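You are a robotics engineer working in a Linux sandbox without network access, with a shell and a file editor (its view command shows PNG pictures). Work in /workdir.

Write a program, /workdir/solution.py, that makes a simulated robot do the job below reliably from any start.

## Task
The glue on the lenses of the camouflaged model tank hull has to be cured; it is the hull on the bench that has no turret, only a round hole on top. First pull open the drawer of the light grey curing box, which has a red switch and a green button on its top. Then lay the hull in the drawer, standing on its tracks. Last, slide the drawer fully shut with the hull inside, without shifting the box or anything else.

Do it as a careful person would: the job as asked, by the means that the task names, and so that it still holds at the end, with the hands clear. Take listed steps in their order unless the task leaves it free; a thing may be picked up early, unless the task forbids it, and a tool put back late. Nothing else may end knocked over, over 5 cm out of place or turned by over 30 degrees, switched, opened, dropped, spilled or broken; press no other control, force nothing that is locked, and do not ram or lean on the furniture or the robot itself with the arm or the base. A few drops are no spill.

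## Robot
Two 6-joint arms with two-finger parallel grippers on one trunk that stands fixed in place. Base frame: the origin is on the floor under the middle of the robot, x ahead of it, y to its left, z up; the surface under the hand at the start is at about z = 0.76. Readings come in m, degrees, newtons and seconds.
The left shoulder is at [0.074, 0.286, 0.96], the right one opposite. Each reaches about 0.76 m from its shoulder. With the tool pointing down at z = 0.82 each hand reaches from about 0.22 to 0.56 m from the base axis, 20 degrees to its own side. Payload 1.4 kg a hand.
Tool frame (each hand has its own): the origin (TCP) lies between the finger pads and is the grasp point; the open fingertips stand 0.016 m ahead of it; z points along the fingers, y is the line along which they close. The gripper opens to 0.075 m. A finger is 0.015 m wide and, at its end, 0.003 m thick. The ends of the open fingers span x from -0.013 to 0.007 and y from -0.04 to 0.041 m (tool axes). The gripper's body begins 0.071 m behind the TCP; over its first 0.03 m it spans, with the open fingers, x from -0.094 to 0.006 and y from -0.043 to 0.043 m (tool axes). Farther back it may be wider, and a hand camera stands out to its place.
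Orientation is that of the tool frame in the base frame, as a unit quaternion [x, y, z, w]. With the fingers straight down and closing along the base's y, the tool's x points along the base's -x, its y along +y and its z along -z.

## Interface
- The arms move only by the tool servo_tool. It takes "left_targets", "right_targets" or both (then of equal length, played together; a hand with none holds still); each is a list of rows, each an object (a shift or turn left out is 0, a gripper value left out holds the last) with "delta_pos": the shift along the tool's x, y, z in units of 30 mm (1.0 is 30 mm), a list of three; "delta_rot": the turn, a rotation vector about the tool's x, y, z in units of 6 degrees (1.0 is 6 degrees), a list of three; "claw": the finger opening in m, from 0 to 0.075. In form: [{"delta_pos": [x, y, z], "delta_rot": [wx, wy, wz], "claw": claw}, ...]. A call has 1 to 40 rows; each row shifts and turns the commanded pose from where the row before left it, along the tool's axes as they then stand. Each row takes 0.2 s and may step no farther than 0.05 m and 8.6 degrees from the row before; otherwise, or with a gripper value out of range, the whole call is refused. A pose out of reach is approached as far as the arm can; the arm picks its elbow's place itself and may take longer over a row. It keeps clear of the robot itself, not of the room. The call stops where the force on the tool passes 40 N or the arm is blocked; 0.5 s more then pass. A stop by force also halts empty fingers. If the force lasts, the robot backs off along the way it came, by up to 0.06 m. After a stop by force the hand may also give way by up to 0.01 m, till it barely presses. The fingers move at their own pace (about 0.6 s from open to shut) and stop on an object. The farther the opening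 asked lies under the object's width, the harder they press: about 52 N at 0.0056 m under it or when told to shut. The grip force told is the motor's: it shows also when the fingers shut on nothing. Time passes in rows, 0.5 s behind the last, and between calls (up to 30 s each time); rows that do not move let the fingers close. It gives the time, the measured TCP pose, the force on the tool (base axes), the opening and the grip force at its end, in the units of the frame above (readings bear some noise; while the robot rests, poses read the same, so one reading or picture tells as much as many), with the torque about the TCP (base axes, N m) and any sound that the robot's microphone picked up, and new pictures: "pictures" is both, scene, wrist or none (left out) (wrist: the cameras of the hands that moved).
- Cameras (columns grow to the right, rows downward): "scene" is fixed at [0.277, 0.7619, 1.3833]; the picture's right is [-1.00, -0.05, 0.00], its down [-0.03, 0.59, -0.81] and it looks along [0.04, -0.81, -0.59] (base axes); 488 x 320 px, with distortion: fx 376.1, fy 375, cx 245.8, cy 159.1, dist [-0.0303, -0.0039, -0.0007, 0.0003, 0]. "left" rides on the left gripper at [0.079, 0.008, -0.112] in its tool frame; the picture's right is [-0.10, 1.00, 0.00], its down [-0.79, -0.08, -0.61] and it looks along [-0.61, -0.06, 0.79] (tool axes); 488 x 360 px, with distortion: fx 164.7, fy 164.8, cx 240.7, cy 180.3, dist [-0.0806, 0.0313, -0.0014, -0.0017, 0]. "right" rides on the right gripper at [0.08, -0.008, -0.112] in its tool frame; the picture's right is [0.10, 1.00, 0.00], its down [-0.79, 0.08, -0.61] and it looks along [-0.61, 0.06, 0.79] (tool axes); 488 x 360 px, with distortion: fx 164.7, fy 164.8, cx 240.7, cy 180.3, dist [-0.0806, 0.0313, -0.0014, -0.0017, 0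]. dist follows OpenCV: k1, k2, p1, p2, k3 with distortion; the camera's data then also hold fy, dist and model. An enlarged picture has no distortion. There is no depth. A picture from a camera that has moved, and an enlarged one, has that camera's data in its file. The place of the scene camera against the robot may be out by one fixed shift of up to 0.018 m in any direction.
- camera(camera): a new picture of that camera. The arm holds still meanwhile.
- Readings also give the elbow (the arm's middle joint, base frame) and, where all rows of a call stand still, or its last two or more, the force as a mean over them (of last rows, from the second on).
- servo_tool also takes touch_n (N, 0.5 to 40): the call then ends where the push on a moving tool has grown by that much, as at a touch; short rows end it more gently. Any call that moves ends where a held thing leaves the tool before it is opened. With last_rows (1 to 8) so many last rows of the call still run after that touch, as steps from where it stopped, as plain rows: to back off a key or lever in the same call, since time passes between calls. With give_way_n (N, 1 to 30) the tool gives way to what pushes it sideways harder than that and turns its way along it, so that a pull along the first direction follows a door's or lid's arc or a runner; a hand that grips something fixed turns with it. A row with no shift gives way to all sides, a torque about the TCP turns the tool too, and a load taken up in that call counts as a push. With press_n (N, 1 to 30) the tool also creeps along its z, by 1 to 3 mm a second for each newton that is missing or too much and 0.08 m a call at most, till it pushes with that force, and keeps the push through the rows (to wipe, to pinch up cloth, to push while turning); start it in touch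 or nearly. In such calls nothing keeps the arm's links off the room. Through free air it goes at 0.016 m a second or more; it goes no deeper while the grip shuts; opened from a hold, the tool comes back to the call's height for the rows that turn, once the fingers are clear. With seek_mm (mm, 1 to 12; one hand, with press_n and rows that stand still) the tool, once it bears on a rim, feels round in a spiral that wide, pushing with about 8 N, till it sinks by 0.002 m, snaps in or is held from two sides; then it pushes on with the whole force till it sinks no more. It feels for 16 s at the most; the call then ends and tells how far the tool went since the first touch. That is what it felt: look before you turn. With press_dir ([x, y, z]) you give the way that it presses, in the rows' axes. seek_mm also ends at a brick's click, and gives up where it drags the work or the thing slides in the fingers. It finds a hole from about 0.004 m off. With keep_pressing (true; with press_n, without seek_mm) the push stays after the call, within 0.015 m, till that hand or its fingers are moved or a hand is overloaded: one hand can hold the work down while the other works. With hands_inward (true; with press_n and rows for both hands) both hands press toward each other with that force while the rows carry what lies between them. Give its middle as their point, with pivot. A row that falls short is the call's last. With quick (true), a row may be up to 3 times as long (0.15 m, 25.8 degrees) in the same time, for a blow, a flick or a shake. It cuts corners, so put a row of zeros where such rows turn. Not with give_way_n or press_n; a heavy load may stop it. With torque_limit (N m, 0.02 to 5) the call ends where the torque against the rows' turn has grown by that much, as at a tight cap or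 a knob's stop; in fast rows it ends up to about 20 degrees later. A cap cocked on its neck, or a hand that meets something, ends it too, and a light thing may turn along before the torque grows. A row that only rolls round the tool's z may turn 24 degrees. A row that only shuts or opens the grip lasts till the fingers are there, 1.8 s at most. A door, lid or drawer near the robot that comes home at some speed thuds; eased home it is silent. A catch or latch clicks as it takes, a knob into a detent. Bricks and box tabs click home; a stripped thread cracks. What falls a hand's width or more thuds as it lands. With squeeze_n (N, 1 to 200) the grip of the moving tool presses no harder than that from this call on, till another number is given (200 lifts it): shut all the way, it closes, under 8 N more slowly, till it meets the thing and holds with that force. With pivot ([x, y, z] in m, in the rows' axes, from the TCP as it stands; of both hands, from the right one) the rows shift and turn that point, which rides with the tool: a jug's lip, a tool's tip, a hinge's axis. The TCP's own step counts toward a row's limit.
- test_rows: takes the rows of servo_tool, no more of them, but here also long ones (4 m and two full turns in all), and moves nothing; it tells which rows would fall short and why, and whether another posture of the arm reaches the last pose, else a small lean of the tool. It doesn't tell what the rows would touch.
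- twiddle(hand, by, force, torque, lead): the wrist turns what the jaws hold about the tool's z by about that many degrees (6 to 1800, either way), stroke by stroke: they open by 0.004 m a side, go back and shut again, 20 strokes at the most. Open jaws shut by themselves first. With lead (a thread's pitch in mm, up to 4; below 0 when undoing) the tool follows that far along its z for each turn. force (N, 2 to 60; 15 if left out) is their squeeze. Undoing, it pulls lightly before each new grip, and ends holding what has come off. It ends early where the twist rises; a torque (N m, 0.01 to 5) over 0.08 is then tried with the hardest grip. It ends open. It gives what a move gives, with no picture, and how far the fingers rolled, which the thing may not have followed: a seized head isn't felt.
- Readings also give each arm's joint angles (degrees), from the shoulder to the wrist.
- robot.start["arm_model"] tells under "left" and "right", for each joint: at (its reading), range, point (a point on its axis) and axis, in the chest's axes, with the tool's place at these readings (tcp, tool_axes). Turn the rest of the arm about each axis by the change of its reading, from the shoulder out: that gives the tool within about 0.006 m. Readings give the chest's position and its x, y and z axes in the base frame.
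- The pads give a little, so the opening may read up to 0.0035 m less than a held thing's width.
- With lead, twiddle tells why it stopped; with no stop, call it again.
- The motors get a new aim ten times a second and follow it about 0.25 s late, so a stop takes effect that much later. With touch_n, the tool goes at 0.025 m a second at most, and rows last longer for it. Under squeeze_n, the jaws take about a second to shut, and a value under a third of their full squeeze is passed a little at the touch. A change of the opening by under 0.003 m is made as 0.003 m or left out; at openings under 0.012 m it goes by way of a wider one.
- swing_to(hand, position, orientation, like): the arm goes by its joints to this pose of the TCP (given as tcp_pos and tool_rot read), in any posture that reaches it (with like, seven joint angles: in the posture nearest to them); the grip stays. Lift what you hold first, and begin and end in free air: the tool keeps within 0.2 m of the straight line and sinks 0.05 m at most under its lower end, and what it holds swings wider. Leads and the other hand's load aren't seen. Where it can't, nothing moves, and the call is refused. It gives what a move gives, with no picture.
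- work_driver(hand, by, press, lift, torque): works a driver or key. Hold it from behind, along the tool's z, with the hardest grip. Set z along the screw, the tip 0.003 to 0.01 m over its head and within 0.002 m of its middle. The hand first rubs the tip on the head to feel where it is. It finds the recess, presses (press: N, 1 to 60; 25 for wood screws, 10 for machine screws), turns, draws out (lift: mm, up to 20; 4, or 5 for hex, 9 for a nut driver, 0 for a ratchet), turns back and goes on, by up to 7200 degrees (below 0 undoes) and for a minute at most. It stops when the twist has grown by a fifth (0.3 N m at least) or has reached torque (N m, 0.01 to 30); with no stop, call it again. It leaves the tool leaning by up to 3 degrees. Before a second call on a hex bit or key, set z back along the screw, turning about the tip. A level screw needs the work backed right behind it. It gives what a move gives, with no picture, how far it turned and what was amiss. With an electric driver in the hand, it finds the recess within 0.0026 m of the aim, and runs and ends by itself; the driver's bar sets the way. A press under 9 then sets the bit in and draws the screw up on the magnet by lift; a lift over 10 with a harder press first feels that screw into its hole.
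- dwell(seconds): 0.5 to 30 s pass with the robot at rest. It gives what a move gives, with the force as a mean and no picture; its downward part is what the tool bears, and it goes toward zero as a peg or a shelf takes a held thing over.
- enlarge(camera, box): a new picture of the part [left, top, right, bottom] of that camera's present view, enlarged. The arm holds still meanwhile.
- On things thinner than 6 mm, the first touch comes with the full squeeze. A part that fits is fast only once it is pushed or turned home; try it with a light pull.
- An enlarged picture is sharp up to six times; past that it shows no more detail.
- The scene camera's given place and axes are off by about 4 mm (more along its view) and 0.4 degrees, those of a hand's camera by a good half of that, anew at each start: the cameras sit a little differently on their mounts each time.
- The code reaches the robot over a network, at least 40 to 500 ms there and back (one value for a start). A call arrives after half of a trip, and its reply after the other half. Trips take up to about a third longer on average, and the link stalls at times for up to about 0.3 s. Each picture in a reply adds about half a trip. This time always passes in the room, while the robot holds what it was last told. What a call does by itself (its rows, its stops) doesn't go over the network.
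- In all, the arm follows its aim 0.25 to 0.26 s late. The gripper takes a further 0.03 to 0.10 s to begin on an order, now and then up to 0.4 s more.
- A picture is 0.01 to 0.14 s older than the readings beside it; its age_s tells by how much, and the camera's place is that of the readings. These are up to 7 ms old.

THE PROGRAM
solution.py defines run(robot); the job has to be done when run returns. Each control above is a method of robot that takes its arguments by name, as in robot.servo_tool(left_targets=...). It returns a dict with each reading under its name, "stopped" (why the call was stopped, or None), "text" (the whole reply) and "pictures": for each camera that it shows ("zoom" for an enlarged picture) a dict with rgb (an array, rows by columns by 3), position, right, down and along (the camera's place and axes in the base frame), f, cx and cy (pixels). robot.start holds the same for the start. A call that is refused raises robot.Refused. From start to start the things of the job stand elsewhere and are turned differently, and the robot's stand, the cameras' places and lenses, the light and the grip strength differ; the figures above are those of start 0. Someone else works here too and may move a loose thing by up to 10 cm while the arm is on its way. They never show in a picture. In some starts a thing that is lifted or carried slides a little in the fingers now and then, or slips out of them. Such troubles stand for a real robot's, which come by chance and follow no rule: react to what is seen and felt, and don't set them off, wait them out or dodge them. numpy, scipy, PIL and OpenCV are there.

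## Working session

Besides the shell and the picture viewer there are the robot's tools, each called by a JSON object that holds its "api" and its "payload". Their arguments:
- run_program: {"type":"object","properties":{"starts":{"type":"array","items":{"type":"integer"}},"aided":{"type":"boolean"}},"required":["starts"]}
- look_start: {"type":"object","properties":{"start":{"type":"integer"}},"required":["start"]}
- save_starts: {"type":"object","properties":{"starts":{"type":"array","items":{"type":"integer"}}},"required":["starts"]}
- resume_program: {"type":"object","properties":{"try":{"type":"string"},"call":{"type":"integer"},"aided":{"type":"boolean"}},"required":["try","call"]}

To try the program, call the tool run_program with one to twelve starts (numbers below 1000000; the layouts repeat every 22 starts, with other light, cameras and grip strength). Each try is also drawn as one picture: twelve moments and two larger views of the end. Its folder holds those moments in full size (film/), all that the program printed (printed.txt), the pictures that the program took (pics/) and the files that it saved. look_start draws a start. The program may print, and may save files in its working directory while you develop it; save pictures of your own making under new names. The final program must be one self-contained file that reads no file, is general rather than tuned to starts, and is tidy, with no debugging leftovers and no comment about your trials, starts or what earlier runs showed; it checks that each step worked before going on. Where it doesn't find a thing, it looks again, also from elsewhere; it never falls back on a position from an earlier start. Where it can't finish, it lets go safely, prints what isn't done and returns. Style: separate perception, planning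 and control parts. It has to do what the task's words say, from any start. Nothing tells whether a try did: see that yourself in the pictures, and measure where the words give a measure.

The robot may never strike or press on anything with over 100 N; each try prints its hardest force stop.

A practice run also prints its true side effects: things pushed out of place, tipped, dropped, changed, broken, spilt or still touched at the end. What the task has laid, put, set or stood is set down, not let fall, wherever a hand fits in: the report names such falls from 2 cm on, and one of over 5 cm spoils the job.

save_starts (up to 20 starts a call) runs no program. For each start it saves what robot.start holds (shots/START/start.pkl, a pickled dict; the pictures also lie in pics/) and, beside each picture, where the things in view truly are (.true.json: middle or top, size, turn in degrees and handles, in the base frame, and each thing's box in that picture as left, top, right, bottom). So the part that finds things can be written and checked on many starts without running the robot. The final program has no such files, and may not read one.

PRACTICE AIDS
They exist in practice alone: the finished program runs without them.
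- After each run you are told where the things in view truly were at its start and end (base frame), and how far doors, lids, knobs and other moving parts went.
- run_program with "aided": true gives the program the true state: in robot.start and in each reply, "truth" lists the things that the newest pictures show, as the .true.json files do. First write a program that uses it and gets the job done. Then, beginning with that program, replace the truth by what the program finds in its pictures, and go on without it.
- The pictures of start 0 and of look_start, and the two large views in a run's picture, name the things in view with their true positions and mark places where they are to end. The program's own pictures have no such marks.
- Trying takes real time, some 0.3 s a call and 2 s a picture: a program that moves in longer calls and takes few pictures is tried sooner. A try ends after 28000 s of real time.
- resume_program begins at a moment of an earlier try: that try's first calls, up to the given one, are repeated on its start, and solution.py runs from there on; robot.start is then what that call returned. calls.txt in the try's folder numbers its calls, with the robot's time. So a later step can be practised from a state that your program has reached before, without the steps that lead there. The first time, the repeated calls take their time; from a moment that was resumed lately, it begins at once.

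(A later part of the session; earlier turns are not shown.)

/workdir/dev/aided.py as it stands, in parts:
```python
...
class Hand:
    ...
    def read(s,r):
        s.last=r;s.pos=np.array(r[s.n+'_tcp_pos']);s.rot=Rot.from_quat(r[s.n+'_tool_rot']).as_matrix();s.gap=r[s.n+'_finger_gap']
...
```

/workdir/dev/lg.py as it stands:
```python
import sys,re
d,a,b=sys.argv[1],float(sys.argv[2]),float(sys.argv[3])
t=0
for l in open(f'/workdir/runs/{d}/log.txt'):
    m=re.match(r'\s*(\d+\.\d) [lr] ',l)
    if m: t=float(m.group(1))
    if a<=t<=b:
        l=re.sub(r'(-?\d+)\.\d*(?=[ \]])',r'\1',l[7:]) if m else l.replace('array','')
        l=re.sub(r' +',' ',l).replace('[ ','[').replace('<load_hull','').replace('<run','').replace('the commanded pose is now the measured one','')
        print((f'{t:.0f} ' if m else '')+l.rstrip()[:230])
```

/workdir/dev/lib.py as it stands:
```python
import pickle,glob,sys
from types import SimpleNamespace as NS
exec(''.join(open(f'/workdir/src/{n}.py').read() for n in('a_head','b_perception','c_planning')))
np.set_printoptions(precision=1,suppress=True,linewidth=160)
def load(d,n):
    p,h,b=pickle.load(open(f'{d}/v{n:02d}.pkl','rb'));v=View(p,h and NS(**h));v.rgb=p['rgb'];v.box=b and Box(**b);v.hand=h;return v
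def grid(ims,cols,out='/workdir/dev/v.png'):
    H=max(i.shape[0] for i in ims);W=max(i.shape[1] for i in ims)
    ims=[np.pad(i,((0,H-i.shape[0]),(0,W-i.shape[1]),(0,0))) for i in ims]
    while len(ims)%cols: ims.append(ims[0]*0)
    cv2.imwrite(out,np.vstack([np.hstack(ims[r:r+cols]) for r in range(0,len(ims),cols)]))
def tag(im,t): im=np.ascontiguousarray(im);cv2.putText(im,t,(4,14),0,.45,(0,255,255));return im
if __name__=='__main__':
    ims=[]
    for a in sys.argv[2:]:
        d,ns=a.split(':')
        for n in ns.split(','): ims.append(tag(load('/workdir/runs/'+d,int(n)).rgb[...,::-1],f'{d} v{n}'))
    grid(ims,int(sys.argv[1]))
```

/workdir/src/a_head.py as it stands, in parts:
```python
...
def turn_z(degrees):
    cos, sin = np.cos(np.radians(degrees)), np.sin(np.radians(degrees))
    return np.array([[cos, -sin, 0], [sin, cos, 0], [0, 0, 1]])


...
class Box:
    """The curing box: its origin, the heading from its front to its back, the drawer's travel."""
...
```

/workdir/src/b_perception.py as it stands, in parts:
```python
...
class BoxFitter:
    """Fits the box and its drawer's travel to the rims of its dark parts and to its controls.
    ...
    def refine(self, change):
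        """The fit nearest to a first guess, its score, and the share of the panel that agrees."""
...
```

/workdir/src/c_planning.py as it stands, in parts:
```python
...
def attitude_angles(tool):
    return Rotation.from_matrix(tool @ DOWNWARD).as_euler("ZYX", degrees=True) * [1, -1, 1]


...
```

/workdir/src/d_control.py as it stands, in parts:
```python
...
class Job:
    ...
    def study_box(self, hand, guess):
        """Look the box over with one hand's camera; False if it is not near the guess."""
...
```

View /workdir/runs/012_start118/film.png

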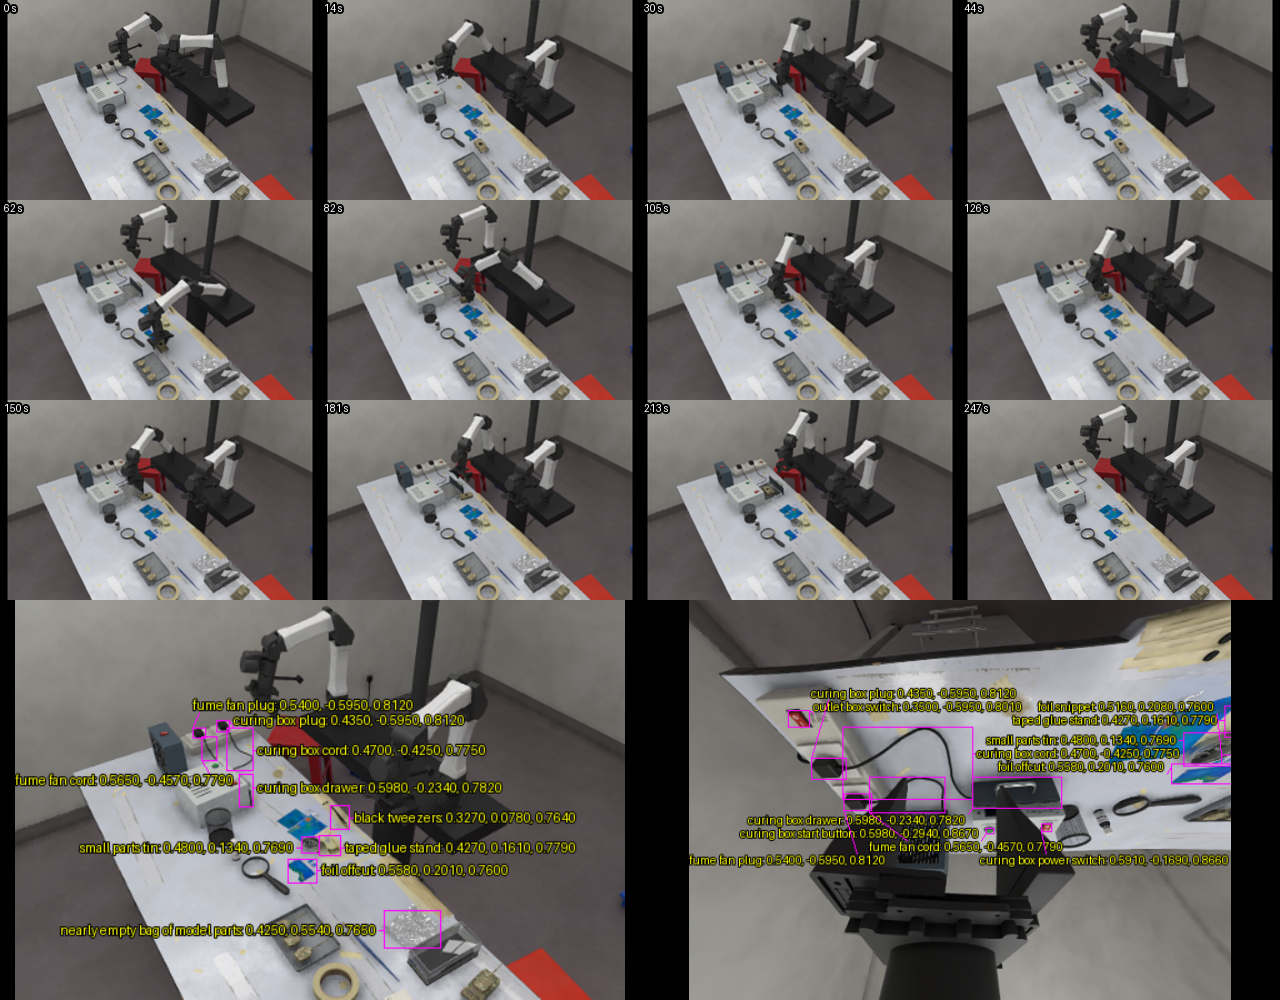

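```bash
cd /workdir && python dev/lg.py 012_start118 78 106 | cut -c1-150; python dev/lib.py 3 012_start118:16,17,19,22,23,31
```

```text
78 l [401 -93 785] err [3 -4 12] att [-6 27 -1 ] F [-1 0 4] gap 49 touch_down<set_down<stage
79 l [402 -93 785 ] err [0 -0 4] att [-6 27 -1 ] F [-1 2 6] gap 49 shift<touch_down<set_down<stage
80 l [402 -93 786] err [0 0 -15] att [-6 27 -1 ] F [-3 1 0] gap 49 shift<touch_down<set_down<stage
 grip 0.075 -> 75.0 0.0 [403.9 -87. 786.2]
84 l [402 -83 873] err [-1 3 -16] att [-7 25 1] F [-1 2 -3 ] gap 75 shift<rise<release<set_down
85 l [402 -83 889] err [-0 0 -0] att [-7 25 1] F [-3 5 -2] gap 75 shift<rise<fly<rest
88 l [335 346 979] err [-0 -2 -0] att [10 15 -0] F [-1 -0 -3] gap 75 fly<rest<make_way_for<view_from
90 r [367 -227 1042] err [-2 -1 -9] att [-0 32 0] F [0 -2 -4] gap 75 fly<view_from<study_box<locate_box
 find_box v14 [673.6 -227.7 760.5] head 1.3 travel 0.0
 fit_box v14 [657.2 -228.1 768.9] head 0.6 travel 141.3 tilt [0.2 0.3] score 132 panel 0.95
94 r [419 -74 923] err [5 -0 8] att [32 19 -0] F [-9 -6 -2] gap 75 fly<view_from<study_hull<locate_hull
 find_hull v15 (([410.9, -79.5, 781. ]), 170) 1.6/0.83
96 r [409 -77 863] err [-1 2 2] att [-8 0 -0] F [-8 -5 -0] gap 75 hover_over<pick<lay_in_tray
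97 r [413 -76 819 ] err [2 2 3 ] att [-10 0 0] F [3 2 0] gap 75 settle<hover_over<pick<lay_in_tray
98 r [411 -79 815] err [1 0 -0] att [-10 -0 0 ] F [0 -0 0] gap 75 settle<hover_over<pick<lay_in_tray
 find_hull v16 (([409.3, -87.3, 781. ]), 169) 1.5/0.93
99 r [410 -80 800] err [1 6 -2] att [-10 0 1] F [3 3 1] gap 74 settle<pick<lay_in_tray
100 r [410 -82 801] err [0 5 -1] att [-10 0 0] F [3 5 0] gap 74 settle<pick<lay_in_tray
101 r [409 -82 801] err [0 4 -1] att [-10 0 0] F [-1 3 -0] gap 74 settle<pick<lay_in_tray
101 r [408 -85 801] err [-0 2 -1] att [-11 -0 0] F [1 6 -1] gap 74 settle<pick<lay_in_tray
103 r [410 -86 793 ] err [0 1 20 ] att [-11 0 0] F [0 5 6] gap 74 touch_down<pick<lay_in_tray
104 r [410 -85 792] err [0 0 4] att [-11 0 1 ] F [0 5 8] gap 74 shift<touch_down<pick<lay_in_tray
105 r [408 -86 797] err [-1 -0 -19] att [-11 0 0] F [-0 3 -2] gap 74 shift<touch_down<pick<lay_in_tray
 find_hull v17 (([409.8, -90.2, 781. ]), 169) 1.6/0.93
 grip 0.0 -> 11.8 0.9 [408.1 -98.5 798.1]
 grip 0.018 -> 18.0 0.1 [408.4 -96.7 798.9]
```

View /workdir/dev/v.png

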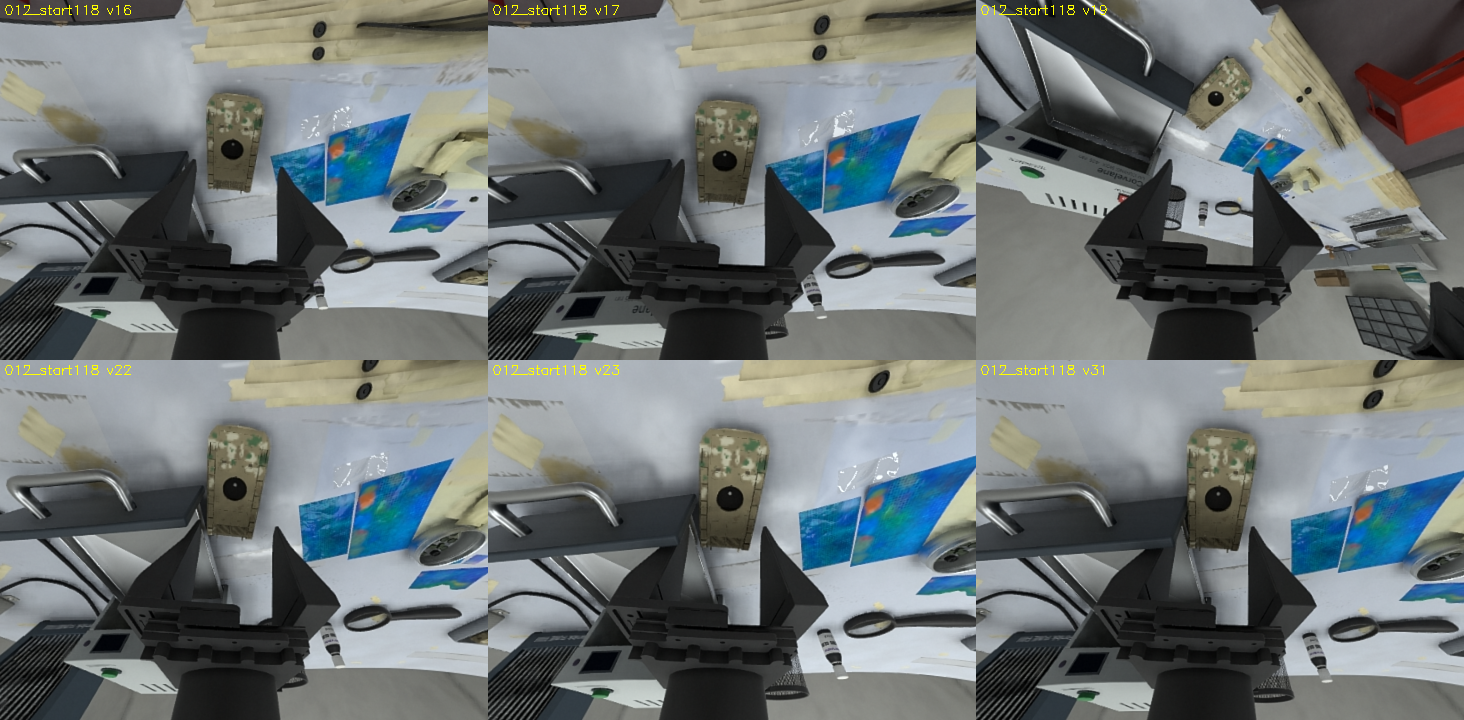

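```bash
cd /workdir && python dev/lg.py 012_start121 40 215 | grep -v "settle<\|shift<\|grip 0\|fly<rest\|find_box" | cut -c1-250; grep -c "" runs/012_start121/log.txt; grep -m3 -A0 "out of reach" runs/012_start121/log.txt | cut -c150-900
```

```text
46 l [410 -53 1066] err [0 4 6] att [-45 43 0] F [-6 7 -5] gap 75 fly<view_from<study_box<study_staging_area
 fit_box v6 [707.6 -211.7 760.2] head 5.0 travel 2.7 tilt [-1.2 -2.9] score 76 panel 0.92
50 l [466 -45 956] err [-17 -5 22] att [-41 26 0] F [-3 2 0] gap 75 fly<view_from<study_staging_area<study_hull ["left hand out of reach, approached as far as the arm can: row 5 (row 5: the arm can't take that pose from this posture;
54 l [537 345 916] err [4 -0 1] att [6 18 -0] F [-2 0 -0] gap 75 fly<view_from<study_hull<locate_hull
 find_hull v8 (([543., 339., 781.]), 116) 1.5/0.85
 choose_spot [482.6 -58.9 781. ] -15 middle [524.6 -72.9 760. ]
57 l [543 335 860 ] err [0 -3 -1 ] att [-64 26 0 ] F [-7 -1 0 ] gap 75 hover_over<pick<stage
 find_hull v9 (([536.6, 348.5, 781. ]), 114) 2.4/0.78
64 l [538 349 774] err [1 1 1] att [-66 26 -0] F [-6 -1 1] gap 75 touch_down<pick<stage
 find_hull v10 (([538.4, 349.1, 781. ]), 115) 1.9/0.74
70 l [531 348 828 ] err [-6 -1 -16] att [-64 25 -2] F [0 -0 -2] gap 49 carry<pick<stage
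 find_hull v11 (([536. , 336.7, 828. ]), 114) 2.1/0.79
73 l [473 311 849 ] err [2 3 4] att [1 26 0] F [5 0 -0] gap 49 carry<stage
77 l [471 -52 854] err [0 3 3] att [-15 26 0] F [-9 10 -1] gap 49 carry<stage
83 l [472 -58 786] err [1 -3 13] att [-14 26 -0] F [-6 6 1] gap 49 touch_down<set_down<stage
95 r [416 -233 1035] err [-5 -3 -7] att [2 33 0] F [-5 -1 -2] gap 75 fly<view_from<study_box<locate_box
 fit_box v12 [713.2 -219.1 759.8] head 2.1 travel 147.2 tilt [0.3 0.1] score 112 panel 0.97
99 r [478 -61 920] err [5 -0 5] att [29 19 -0] F [-7 -4 -2] gap 75 fly<view_from<study_hull<locate_hull
 find_hull v13 (([488. , -58.6, 781. ]), 162) 1.6/0.78
102 r [469 -50 861] err [0 2 0] att [-16 0 -0] F [-8 -3 -1 ] gap 75 hover_over<pick<lay_in_tray
 find_hull v14 (([477.8, -61.1, 781. ]), 164) 1.8/0.84
108 r [463 -52 786] err [5 2 13] att [-16 1 1] F [5 2 1] gap 65 touch_down<pick<lay_in_tray
 find_hull v15 (([476.6, -59.9, 781. ]), 166) 1.7/0.80
115 r [456 -55 836] err [-3 -1 -11] att [-15 -0 -0] F [-1 -1 -3] gap 49 carry<pick<lay_in_tray
116 r [457 -55 841] err [0 -1 0] att [-15 -0 -0] F [-0 -1 -2] gap 49 carry<lay_in_tray
117 r [469 -51 851 ] err [-61 -0 20] att [0 0 -0] F [-4 -2 -0] gap 49 carry<lay_in_tray ['right hand out of reach, approached as far as the arm can: row 3 (row 3: joint 4 at its end (1 is at the shoulder); short by 0 m and 3 degrees)'
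122 r [470 -50 784] err [0 1 2] att [0 0 -0] F [0 1 -0] gap 49 touch_down<let_go
132 r [419 -229 1050] err [-2 0 6] att [2 36 0] F [1 -0 1] gap 67 fly<view_from<study_box<locate_box
 fit_box v16 [712.4 -221.9 760.1] head 1.9 travel 145.5 tilt [-0.2 -0.1] score 108 panel 0.97
137 r [454 -62 919] err [1 -1 4] att [30 19 -0] F [-9 -6 -3 ] gap 74 fly<view_from<study_hull<locate_hull
 find_hull v17 (([492.2, -47.7, 781. ]), 4) 1.7/0.76
144 l [414 -3 955] err [1 3 6] att [-40 28 0] F [-8 8 -4 ] gap 74 fly<view_from<study_hull<locate_hull
 find_hull v18 (([490.7, -47. , 781. ]), 0) 1.9/0.71
 choose_spot [482.6 -58.9 781. ] -15 middle [524.6 -72.9 760. ]
146 l [490 -51 863] err [-0 -4 2] att [-1 25 -0] F [-0 0 0] gap 74 hover_over<pick<stage
 find_hull v19 (([494.2, -53.5, 781. ]), 0) 2.5/0.87
155 l [494 -54 778] err [0 -0 5] att [0 26 -0] F [-3 2 3] gap 74 touch_down<pick<stage
 find_hull v20 (([491.2, -54.5, 781. ]), 1) 2.3/0.87
161 l [492 -49 837] err [-2 5 -10] att [-0 25 0] F [-5 4 -0] gap 49 carry<pick<stage
 find_hull v21 (([501.2, -52.3, 837.7]), 0) 2.2/0.88
163 l [476 -58 850] err [2 -2 -0] att [-14 26 -0] F [0 1 -2] gap 49 carry<stage
167 l [474 -58 778] err [0 -1 5] att [-14 26 -0] F [2 -1 3] gap 49 touch_down<set_down<stage
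179 r [415 -231 1044] err [-6 0 1] att [2 34 0] F [-1 -1 -2] gap 74 fly<view_from<study_box<locate_box
 fit_box v22 [711.6 -220. 760.2] head 2.1 travel 145.4 tilt [-0.1 0.1] score 108 panel 0.98
183 r [480 -61 919] err [7 -1 4] att [29 19 -0] F [-11 -5 -3] gap 74 fly<view_from<study_hull<locate_hull
 find_hull v23 (([475.1, -54.1, 781. ]), 166) 1.6/0.79
186 r [454 -47 862] err [-1 2 1] att [-12 -0 -0] F [-12 -6 -1] gap 74 hover_over<pick<lay_in_tray
 find_hull v24 (([470.6, -56.9, 781. ]), 163) 1.7/0.82
193 r [454 -50 783] err [3 1 10] att [-17 0 0] F [-7 -3 0] gap 65 touch_down<pick<lay_in_tray
 find_hull v25 (([468.4, -57.3, 781. ]), 163) 1.7/0.79
200 r [451 -52 842] err [-1 -0 -5] att [-17 -0 -0] F [-0 0 -2] gap 49 carry<pick<lay_in_tray
200 r [451 -52 842 ] err [0 -0 0] att [-17 -0 -0] F [1 0 -2 ] gap 49 carry<lay_in_tray
202 r [468 -51 846] err [-61 0 14] att [3 0 -1] F [2 2 -2 ] gap 49 carry<lay_in_tray ['right hand out of reach, approached as far as the arm can: row 4 (row 4: joint 4 at its end (1 is at the shoulder); short by 0 m and 6 degrees)']
207 r [469 -50 785 ] err [0 1 3] att [3 0 -1] F [2 1 0] gap 49 touch_down<let_go
319
 ["left hand out of reach, approached as far as the arm can: row 5 (row 5: the arm can't take that pose from this posture; short by 0.004 m and 1.0 degrees)"]

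ut of reach, approached as far as the arm can: row 3 (row 3: joint 4 at its end (1 is at the shoulder); short by 0.004 m and 3.0 degrees)']

reach, approached as far as the arm can: row 7 (row 7: joint 4 at its end (1 is at the shoulder); short by 0.015 m and 0.0 degrees)']
```

View /workdir/runs/012_start121/film.png

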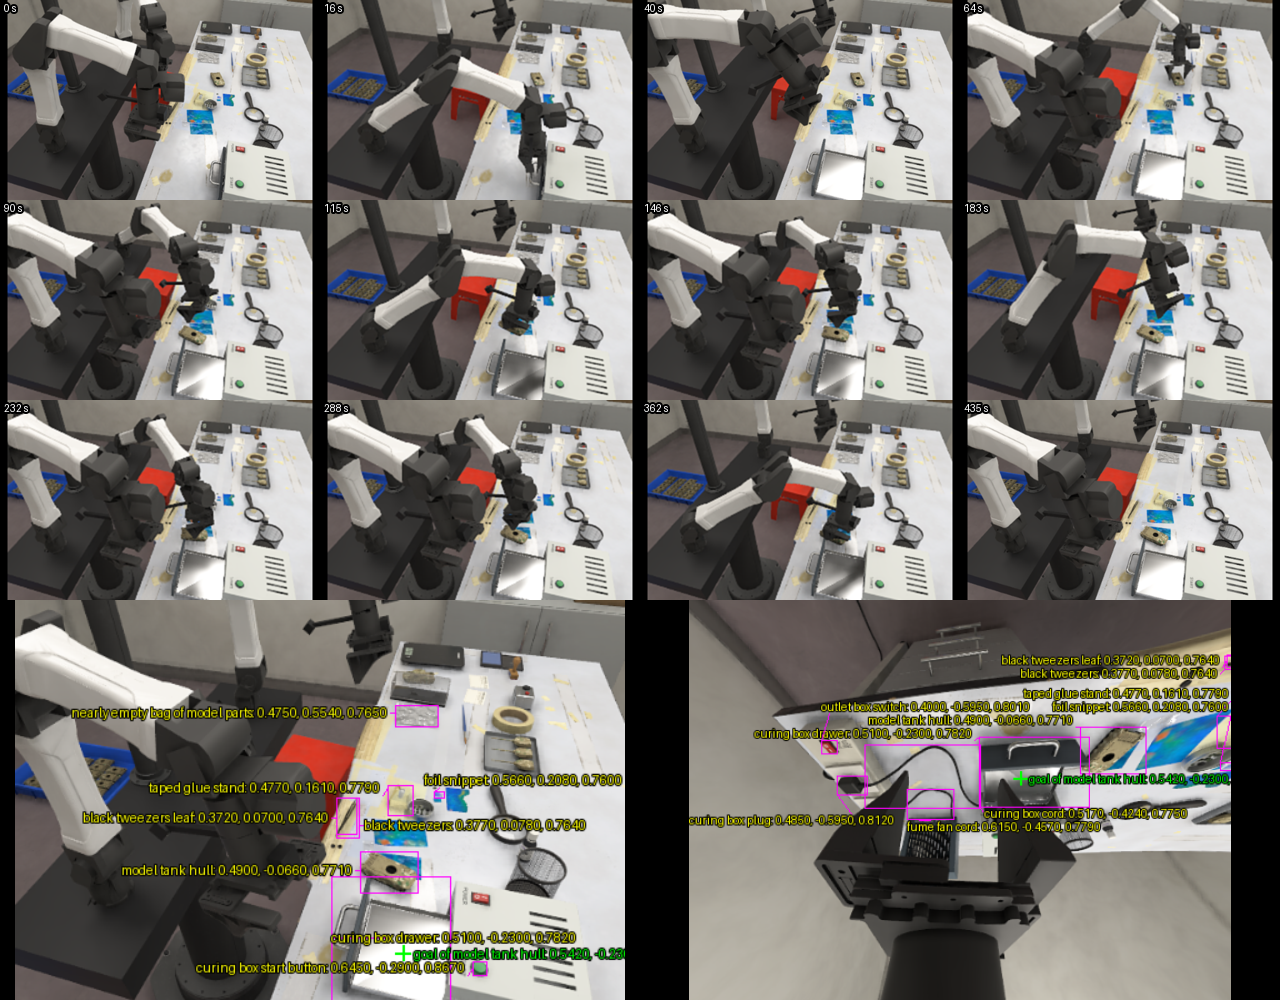

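```bash
cd /workdir && for s in 011_start110 011_start112 011_start113 011_start115 011_start116 012_start114 012_start117 012_start119 012_start120; do echo $s $(python dev/lg.py $s 0 999 | grep -A3 "touch_down<pick<lay" | grep -o "^[0-9]* r \[[^]]*\]\|v[0-9]*\|grip 0.0 -> [0-9.]*" | tr '\n' ' ') $(grep fit_box runs/$s/log.txt | sed -n 3p | cut -c12-45); done
python - <<'E'
import sys; sys.path.insert(0,'dev')
from lib import *
ims=[]
for d,n in (('012_start118',17),('012_start118',23),('012_start118',31),('012_start119',17),('012_start120',17),('012_start117',18)):
    v=load('runs/'+d,n); print(d,n,v.hand['position']*1000,v.hand['gap'])
    ims.append(tag(cv2.resize(v.rgb[60:240,150:330,::-1],None,fx=2.5,fy=2.5,interpolation=cv2.INTER_CUBIC),f'{d} {n}'))
grid(ims,3)
E
```

```text
011_start110 112 r [366 -71 781] 113 r [366 -71 777] 114 r [366 -71 777] 116 r [366 -72 778] v16 grip 0.0 -> 49.6 120 r [357 -78 833] v4 [ 655.1 -226.8 753.7] head 1.
011_start112 115 r [363 -75 782] 116 r [364 -77 776] 117 r [363 -76 777 ] 118 r [360 -79 778] v18 grip 0.0 -> 49.6 123 r [359 -80 841] v4 [ 667.7 -225.4 757.8] head 0.
011_start113 102 r [312 -30 777] 103 r [312 -30 777] 104 r [312 -29 778 ] v18 grip 0.0 -> 49.4 108 r [310 -34 835] v6 [ 609.3 -184.5 764.2] head -1
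011_start115 119 r [308 -87 777] 120 r [308 -88 777] 121 r [307 -88 778] v16 grip 0.0 -> 49.6 127 r [305 -92 834] v4 [ 614.7 -233.5 756.7] head -0
011_start116 102 r [360 -87 778] 102 r [360 -87 778] 103 r [359 -88 779] v16 grip 0.0 -> 49.4 107 r [354 -93 839] v4 [ 662.5 -229. 757.3] head 0.
012_start114 113 r [409 -153 778] 114 r [409 -153 778] 115 r [409 -153 778] v15 grip 0.0 -> 49.4 119 r [405 -156 838] v4 [ 713. -275.1 747. ] head 1.
012_start117 111 r [403 -105 777 ] 112 r [404 -105 774] 113 r [404 -105 774] 114 r [403 -105 775] v15 grip 0.0 -> 49.6 118 r [398 -107 834] v4 [ 706.7 -224.7 758.3] head 1.
012_start119 94 r [324 -72 776] 95 r [324 -72 776] 96 r [324 -72 777 ] v15 grip 0.0 -> 49.4 100 r [320 -77 834] v4 [ 611.6 -227.6 760.8] head -0
012_start120 112 r [307 -109 777] 113 r [307 -109 777] 114 r [307 -109 777] v15 grip 0.0 -> 49.4 119 r [304 -113 840] v4 [ 615.8 -222.3 745.5] head 2.
012_start118 17 [408.9 -86.7 797.1] 0.0747
012_start118 23 [ 423.4 -118.2  796.8] 0.066
012_start118 31 [ 417.8 -123.7  795.3] 0.066
012_start119 17 [ 424.5 -232.7  886.9] 0.0685
012_start120 17 [ 429.2 -229.8  888. ] 0.0684
012_start117 18 [ 538.9 -233.7  982.1] 0.075
```

View /workdir/dev/v.png

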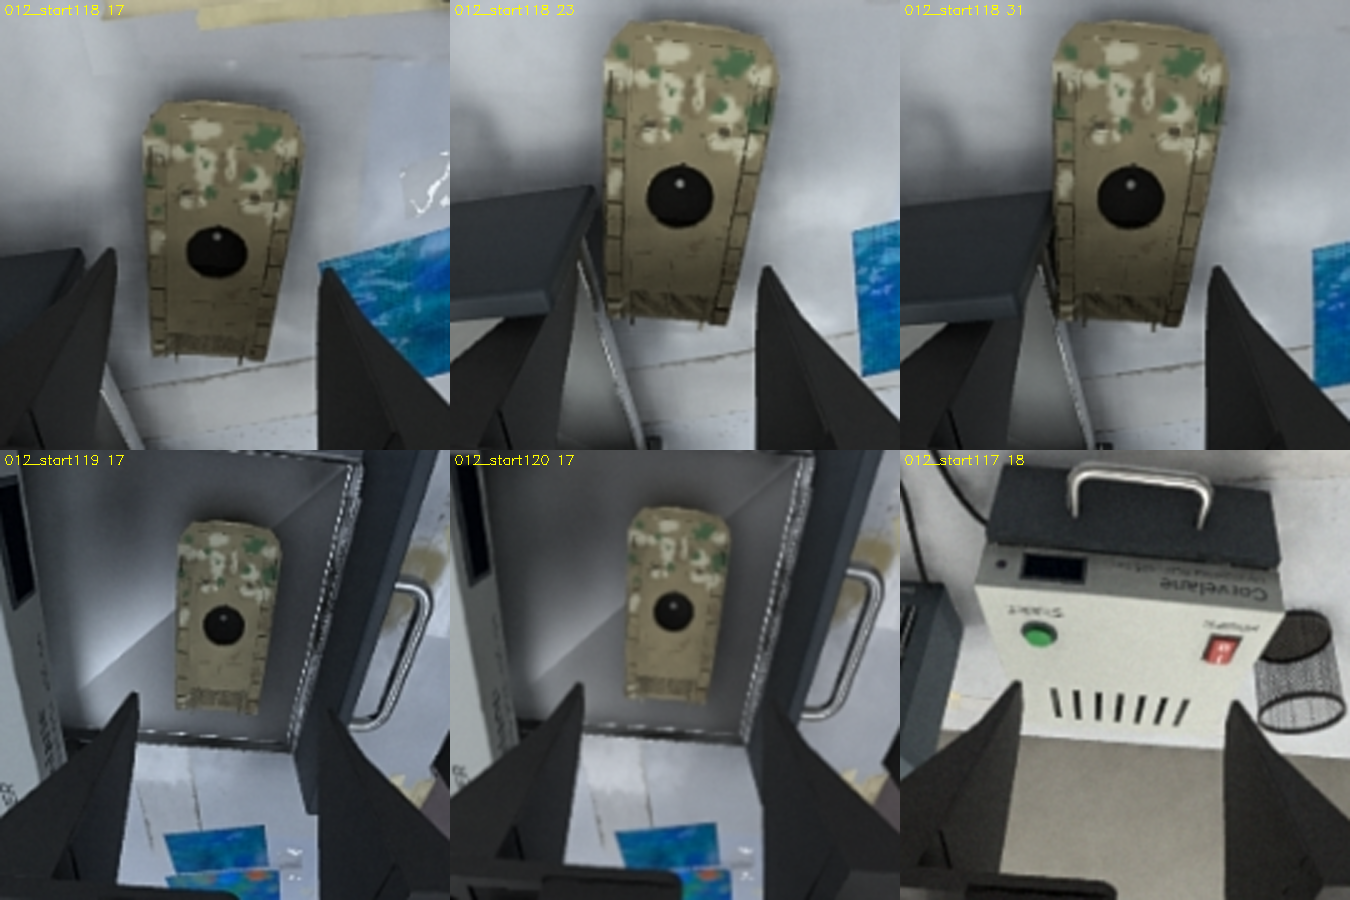

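```bash
cd /workdir && python - <<'E'
import sys; sys.path.insert(0,'dev')
from lib import *
ims=[]
for d,n in (('012_start118',17),('012_start119',15),('012_start120',15)):
    v=load('runs/'+d,n); print(d,n,v.hand['position']*1000,v.hand['gap'])
    ims.append(tag(cv2.resize(v.rgb[60:240,150:330,::-1],None,fx=2.5,fy=2.5,interpolation=cv2.INTER_CUBIC),f'{d} {n}'))
grid(ims,3)
E
python dev/lg.py 012_start118 0 60 | grep "fit_box\|touch_down<pick"
```

```text
012_start118 17 [408.9 -86.7 797.1] 0.0747
012_start119 15 [324.7 -72.2 777. ] 0.0749
012_start120 15 [ 307.6 -109.5  777.6] 0.0745
 fit_box v4 [654.8 -229.3 771. ] head -0.1 travel 0.3 tilt [-0.6 1. ] score 183 panel 0.97
 fit_box v5 [652.9 -227.1 767.8] head -0.7 travel 0.0 tilt [-0. -0.] score 130 panel 0.96
 fit_box v6 [660. -228.1 769. ] head -0.3 travel 144.7 tilt [-0.2 0.3] score 134 panel 0.97
 fit_box v8 [646.3 -229.3 767.5] head 3.8 travel 2.1 tilt [-1.1 -0.4] score 83 panel 0.95
```

View /workdir/dev/v.png

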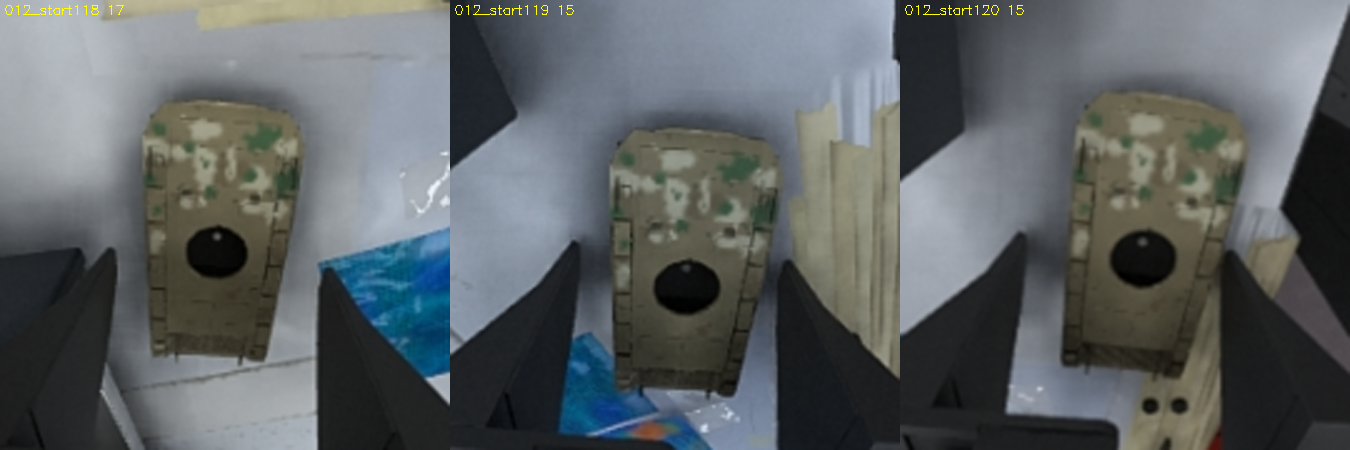

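```bash
cd /workdir && cat > dev/t12.py <<'E'
import sys; sys.path.insert(0,'/workdir/dev')
from lib import *
import re
for d in sys.argv[1:]:
    out=[]
    for m in re.finditer(r'find_hull v(\d+) \(array\(\[([^]]*)\]\), (-?\d+)\)',open(d+'/log.txt').read()):
        v=load(d,int(m.group(1)))
        if v.hand is None: continue
        top=np.array([float(x) for x in m.group(2).split(',')])/1000
        p=v.hand['position']; h=attitude_angles(v.hand['attitude'])
        if np.linalg.norm(top-p)>0.06: continue
        o=(top-p)@turn_z(h[0])*1000
        kind='held' if v.hand['gap']<0.056 else 'hov' if o[2]<-22 else 'down'
        out.append(f"{'L' if h[1]>13 else 'R'}{kind}({o[0]:.0f},{o[1]:.1f})")
    print(d[5:],' '.join(out))
E
python dev/t12.py runs/01[12]_start11[0-79] runs/012_start120
```

```text
011_start110 Lhov(7,-8.3) Ldown(-3,1.1) Lheld(-7,-2.1) Rhov(-2,-2.5) Rdown(-7,-5.0) Rheld(-5,-1.3)
011_start112 Lhov(5,2.5) Ldown(-2,3.4) Lheld(6,-0.9) Rhov(-6,4.2) Rdown(1,-0.9) Rheld(-0,-0.0)
011_start113 Lhov(0,5.9) Ldown(3,0.9) Lheld(7,2.5) Rhov(-4,4.3) Rdown(1,1.7) Rheld(3,0.7)
011_start114 Lhov(3,-0.3) Ldown(5,0.3) Lheld(5,1.0)
011_start115 Lhov(2,0.4) Ldown(-6,1.3) Lheld(14,-0.7) Rhov(3,1.4) Rdown(-2,0.2) Rheld(-0,-0.5)
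011_start116 Lhov(-5,-4.9) Ldown(0,2.5) Lheld(8,-1.4) Rhov(2,-2.0) Rdown(-6,3.9) Rheld(-5,0.7)
012_start114 Lhov(-5,0.6) Ldown(-1,0.9) Lheld(-2,2.2) Rhov(-0,-2.5) Rdown(-2,4.0) Rheld(-9,-0.3)
012_start117 Lhov(4,3.5) Ldown(2,-0.7) Lheld(-6,0.6) Rhov(-4,-0.6) Rdown(-1,1.2) Rheld(-9,-1.0)
012_start119 Lhov(9,-5.6) Ldown(-1,-0.8) Lheld(-9,-2.9) Rhov(-6,1.9) Rdown(5,1.1) Rheld(3,0.5)
012_start120 Lhov(-1,6.2) Ldown(7,2.0) Lheld(0,-1.8) Rhov(2,-3.6) Rdown(-4,2.5) Rheld(-5,-1.7)
```

```bash
cd /workdir && cat > dev/t13.py <<'E'
import sys; sys.path.insert(0,'/workdir/dev')
from lib import *
import re
for d in sys.argv[1:]:
    txt=open(d+'/log.txt').read(); out=[]
    for m in re.finditer(r'(\w) \[[^\n]*study_box[^\n]*\n(?:[^\n]*\n){0,2}?\s*fit_box v(\d+) \[([^]]*)\] head (\S+) travel (\S+) tilt \[([^]]*)\] score (\d+)',txt):
        v=load(d,int(m.group(2)))
        g=Box(np.array([float(x) for x in m.group(3).split()])/1000,float(m.group(4)),0.0)
        f=BoxFitter(v,g,BoxFitter.ROUGH); t=np.radians([float(x) for x in m.group(6).split()])
        r=[f.refine(np.array([0,0,0,*t,0,tr])) for tr in (0,0.14)]
        out.append(f"{m.group(1)}:{float(m.group(5)):.0f}["+' '.join(f"{x[0][6]*1000:.0f}={x[1]:.0f}/{x[2]:.2f}" for x in r)+']')
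    print(d[5:],' '.join(out[:5]))
E
python dev/t13.py runs/01[12]_start*
echo; python - <<'E'
import re,glob,numpy as np
for key in ('touch_down<pick<stage','touch_down<set_down<stage','touch_down<set_down<lay'):
    print(key,sorted(round(float(m.group(1))) for f in glob.glob('/workdir/runs/01[12]*/log.txt') for m in re.finditer(r'[lr] \[\s*\S+\s+\S+\s+([\d.]+)\s*\] err[^\n]*\d '+key,open(f).read())))
e=[(round(np.linalg.norm([float(x) for x in m.group(1).split()])),m.group(2)) for f in glob.glob('/workdir/runs/01[12]*/log.txt') for m in re.finditer(r'err \[([^]]*)\][^\n]*\d (settle<\w+)',open(f).read())]
print(sorted(e)[::-1][:14])
E
```

```text
011_start110 r:0[0=166/0.82 140=-inf/0.00] r:146[1=110/0.62 146=128/0.83] l:144[1=78/0.92 142=82/0.83] r:-0[-0=188/0.97 140=-inf/0.00]
011_start112 r:-0[-1=146/0.95 140=-inf/0.00] r:150[5=84/0.67 150=106/0.97] l:145[3=84/0.92 144=88/0.80] r:-0[-0=148/0.97 140=-inf/0.00]
011_start113 r:-0[0=166/0.95 140=-inf/0.00] r:145[2=88/0.69 144=116/0.97] l:142[2=81/0.95 141=82/0.86] r:-0[-0=165/0.97 140=-inf/0.00]
011_start114 r:-0[-0=140/0.94 140=-inf/0.00] r:147[5=84/0.64 148=107/0.97] l:143[0=77/0.89 140=84/0.98]
011_start115 r:0[1=92/0.83 140=-inf/0.00] r:151[7=76/0.67 151=87/0.97] l:139[1=80/0.91 141=78/0.82] r:0[-0=108/0.97 140=-inf/0.00]
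011_start116 r:1[1=107/0.81 1=107/0.81] r:151[6=78/0.66 151=95/0.97] l:142[1=76/0.91 141=79/0.81] r:0[-0=140/0.97 140=-inf/0.00]
012_start114 r:-0[-0=140/0.91 140=-inf/0.00] r:145[6=87/0.68 146=108/0.97] l:141[1=76/0.90 138=84/0.95] r:145[4=83/0.67 145=110/0.97] r:0[-0=158/0.95 140=-inf/0.00]
012_start117 r:0[-0=149/0.82 140=-inf/0.00] r:145[2=92/0.66 145=113/0.95] l:141[2=84/0.97 141=91/0.95] r:148[3=93/0.65 147=117/0.97] r:-0[-0=168/0.97 140=-inf/0.00]
012_start118 r:0[0=183/0.97 140=-inf/0.00] r:145[3=104/0.65 144=131/0.97] l:2[1=84/0.94 139=79/0.85] r:141[2=106/0.69 141=129/0.95] r:146[2=98/0.65 145=110/0.82]
012_start119 r:0[0=168/0.90 140=-inf/0.00] r:141[3=102/0.65 141=133/0.97] l:141[2=54/0.84 139=63/0.86] r:141[2=99/0.62 141=129/0.97] r:-0[-0=177/0.95 140=-inf/0.00]
012_start120 r:-0[-0=144/0.88 140=-inf/0.00] r:144[4=79/0.64 145=109/0.97] l:143[3=63/0.90 141=65/0.83] r:144[3=87/0.61 145=107/0.90] r:-0[-0=160/0.94 140=-inf/0.00]
012_start121 r:-0[-0=157/0.95 140=-inf/0.00] r:146[3=84/0.65 146=106/0.97] l:3[2=79/0.92 141=73/0.86] r:147[5=86/0.68 147=109/0.97] r:146[4=88/0.66 146=105/0.97]

touch_down<pick<stage [774, 776, 776, 777, 778, 778, 778, 778, 778, 780, 782, 782, 783, 785, 785, 787, 791]
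touch_down<set_down<stage [778, 778, 779, 782, 782, 782, 784, 784, 786, 786, 786, 789, 789, 793, 794]
touch_down<set_down<lay [786, 792, 793, 795, 795, 796, 796, 797, 798, 806]
[(30, 'settle<hover_over'), (27, 'settle<hover_over'), (25, 'settle<hover_over'), (20, 'settle<set_down'), (20, 'settle<set_down'), (19, 'settle<hover_over'), (17, 'settle<pick'), (16, 'settle<take_handle'), (16, 'settle<take_handle'), (14, 'settle<take_handle'), (14, 'settle<set_down'), (13, 'settle<take_handle'), (12, 'settle<take_handle'), (12, 'settle<take_handle')]
```

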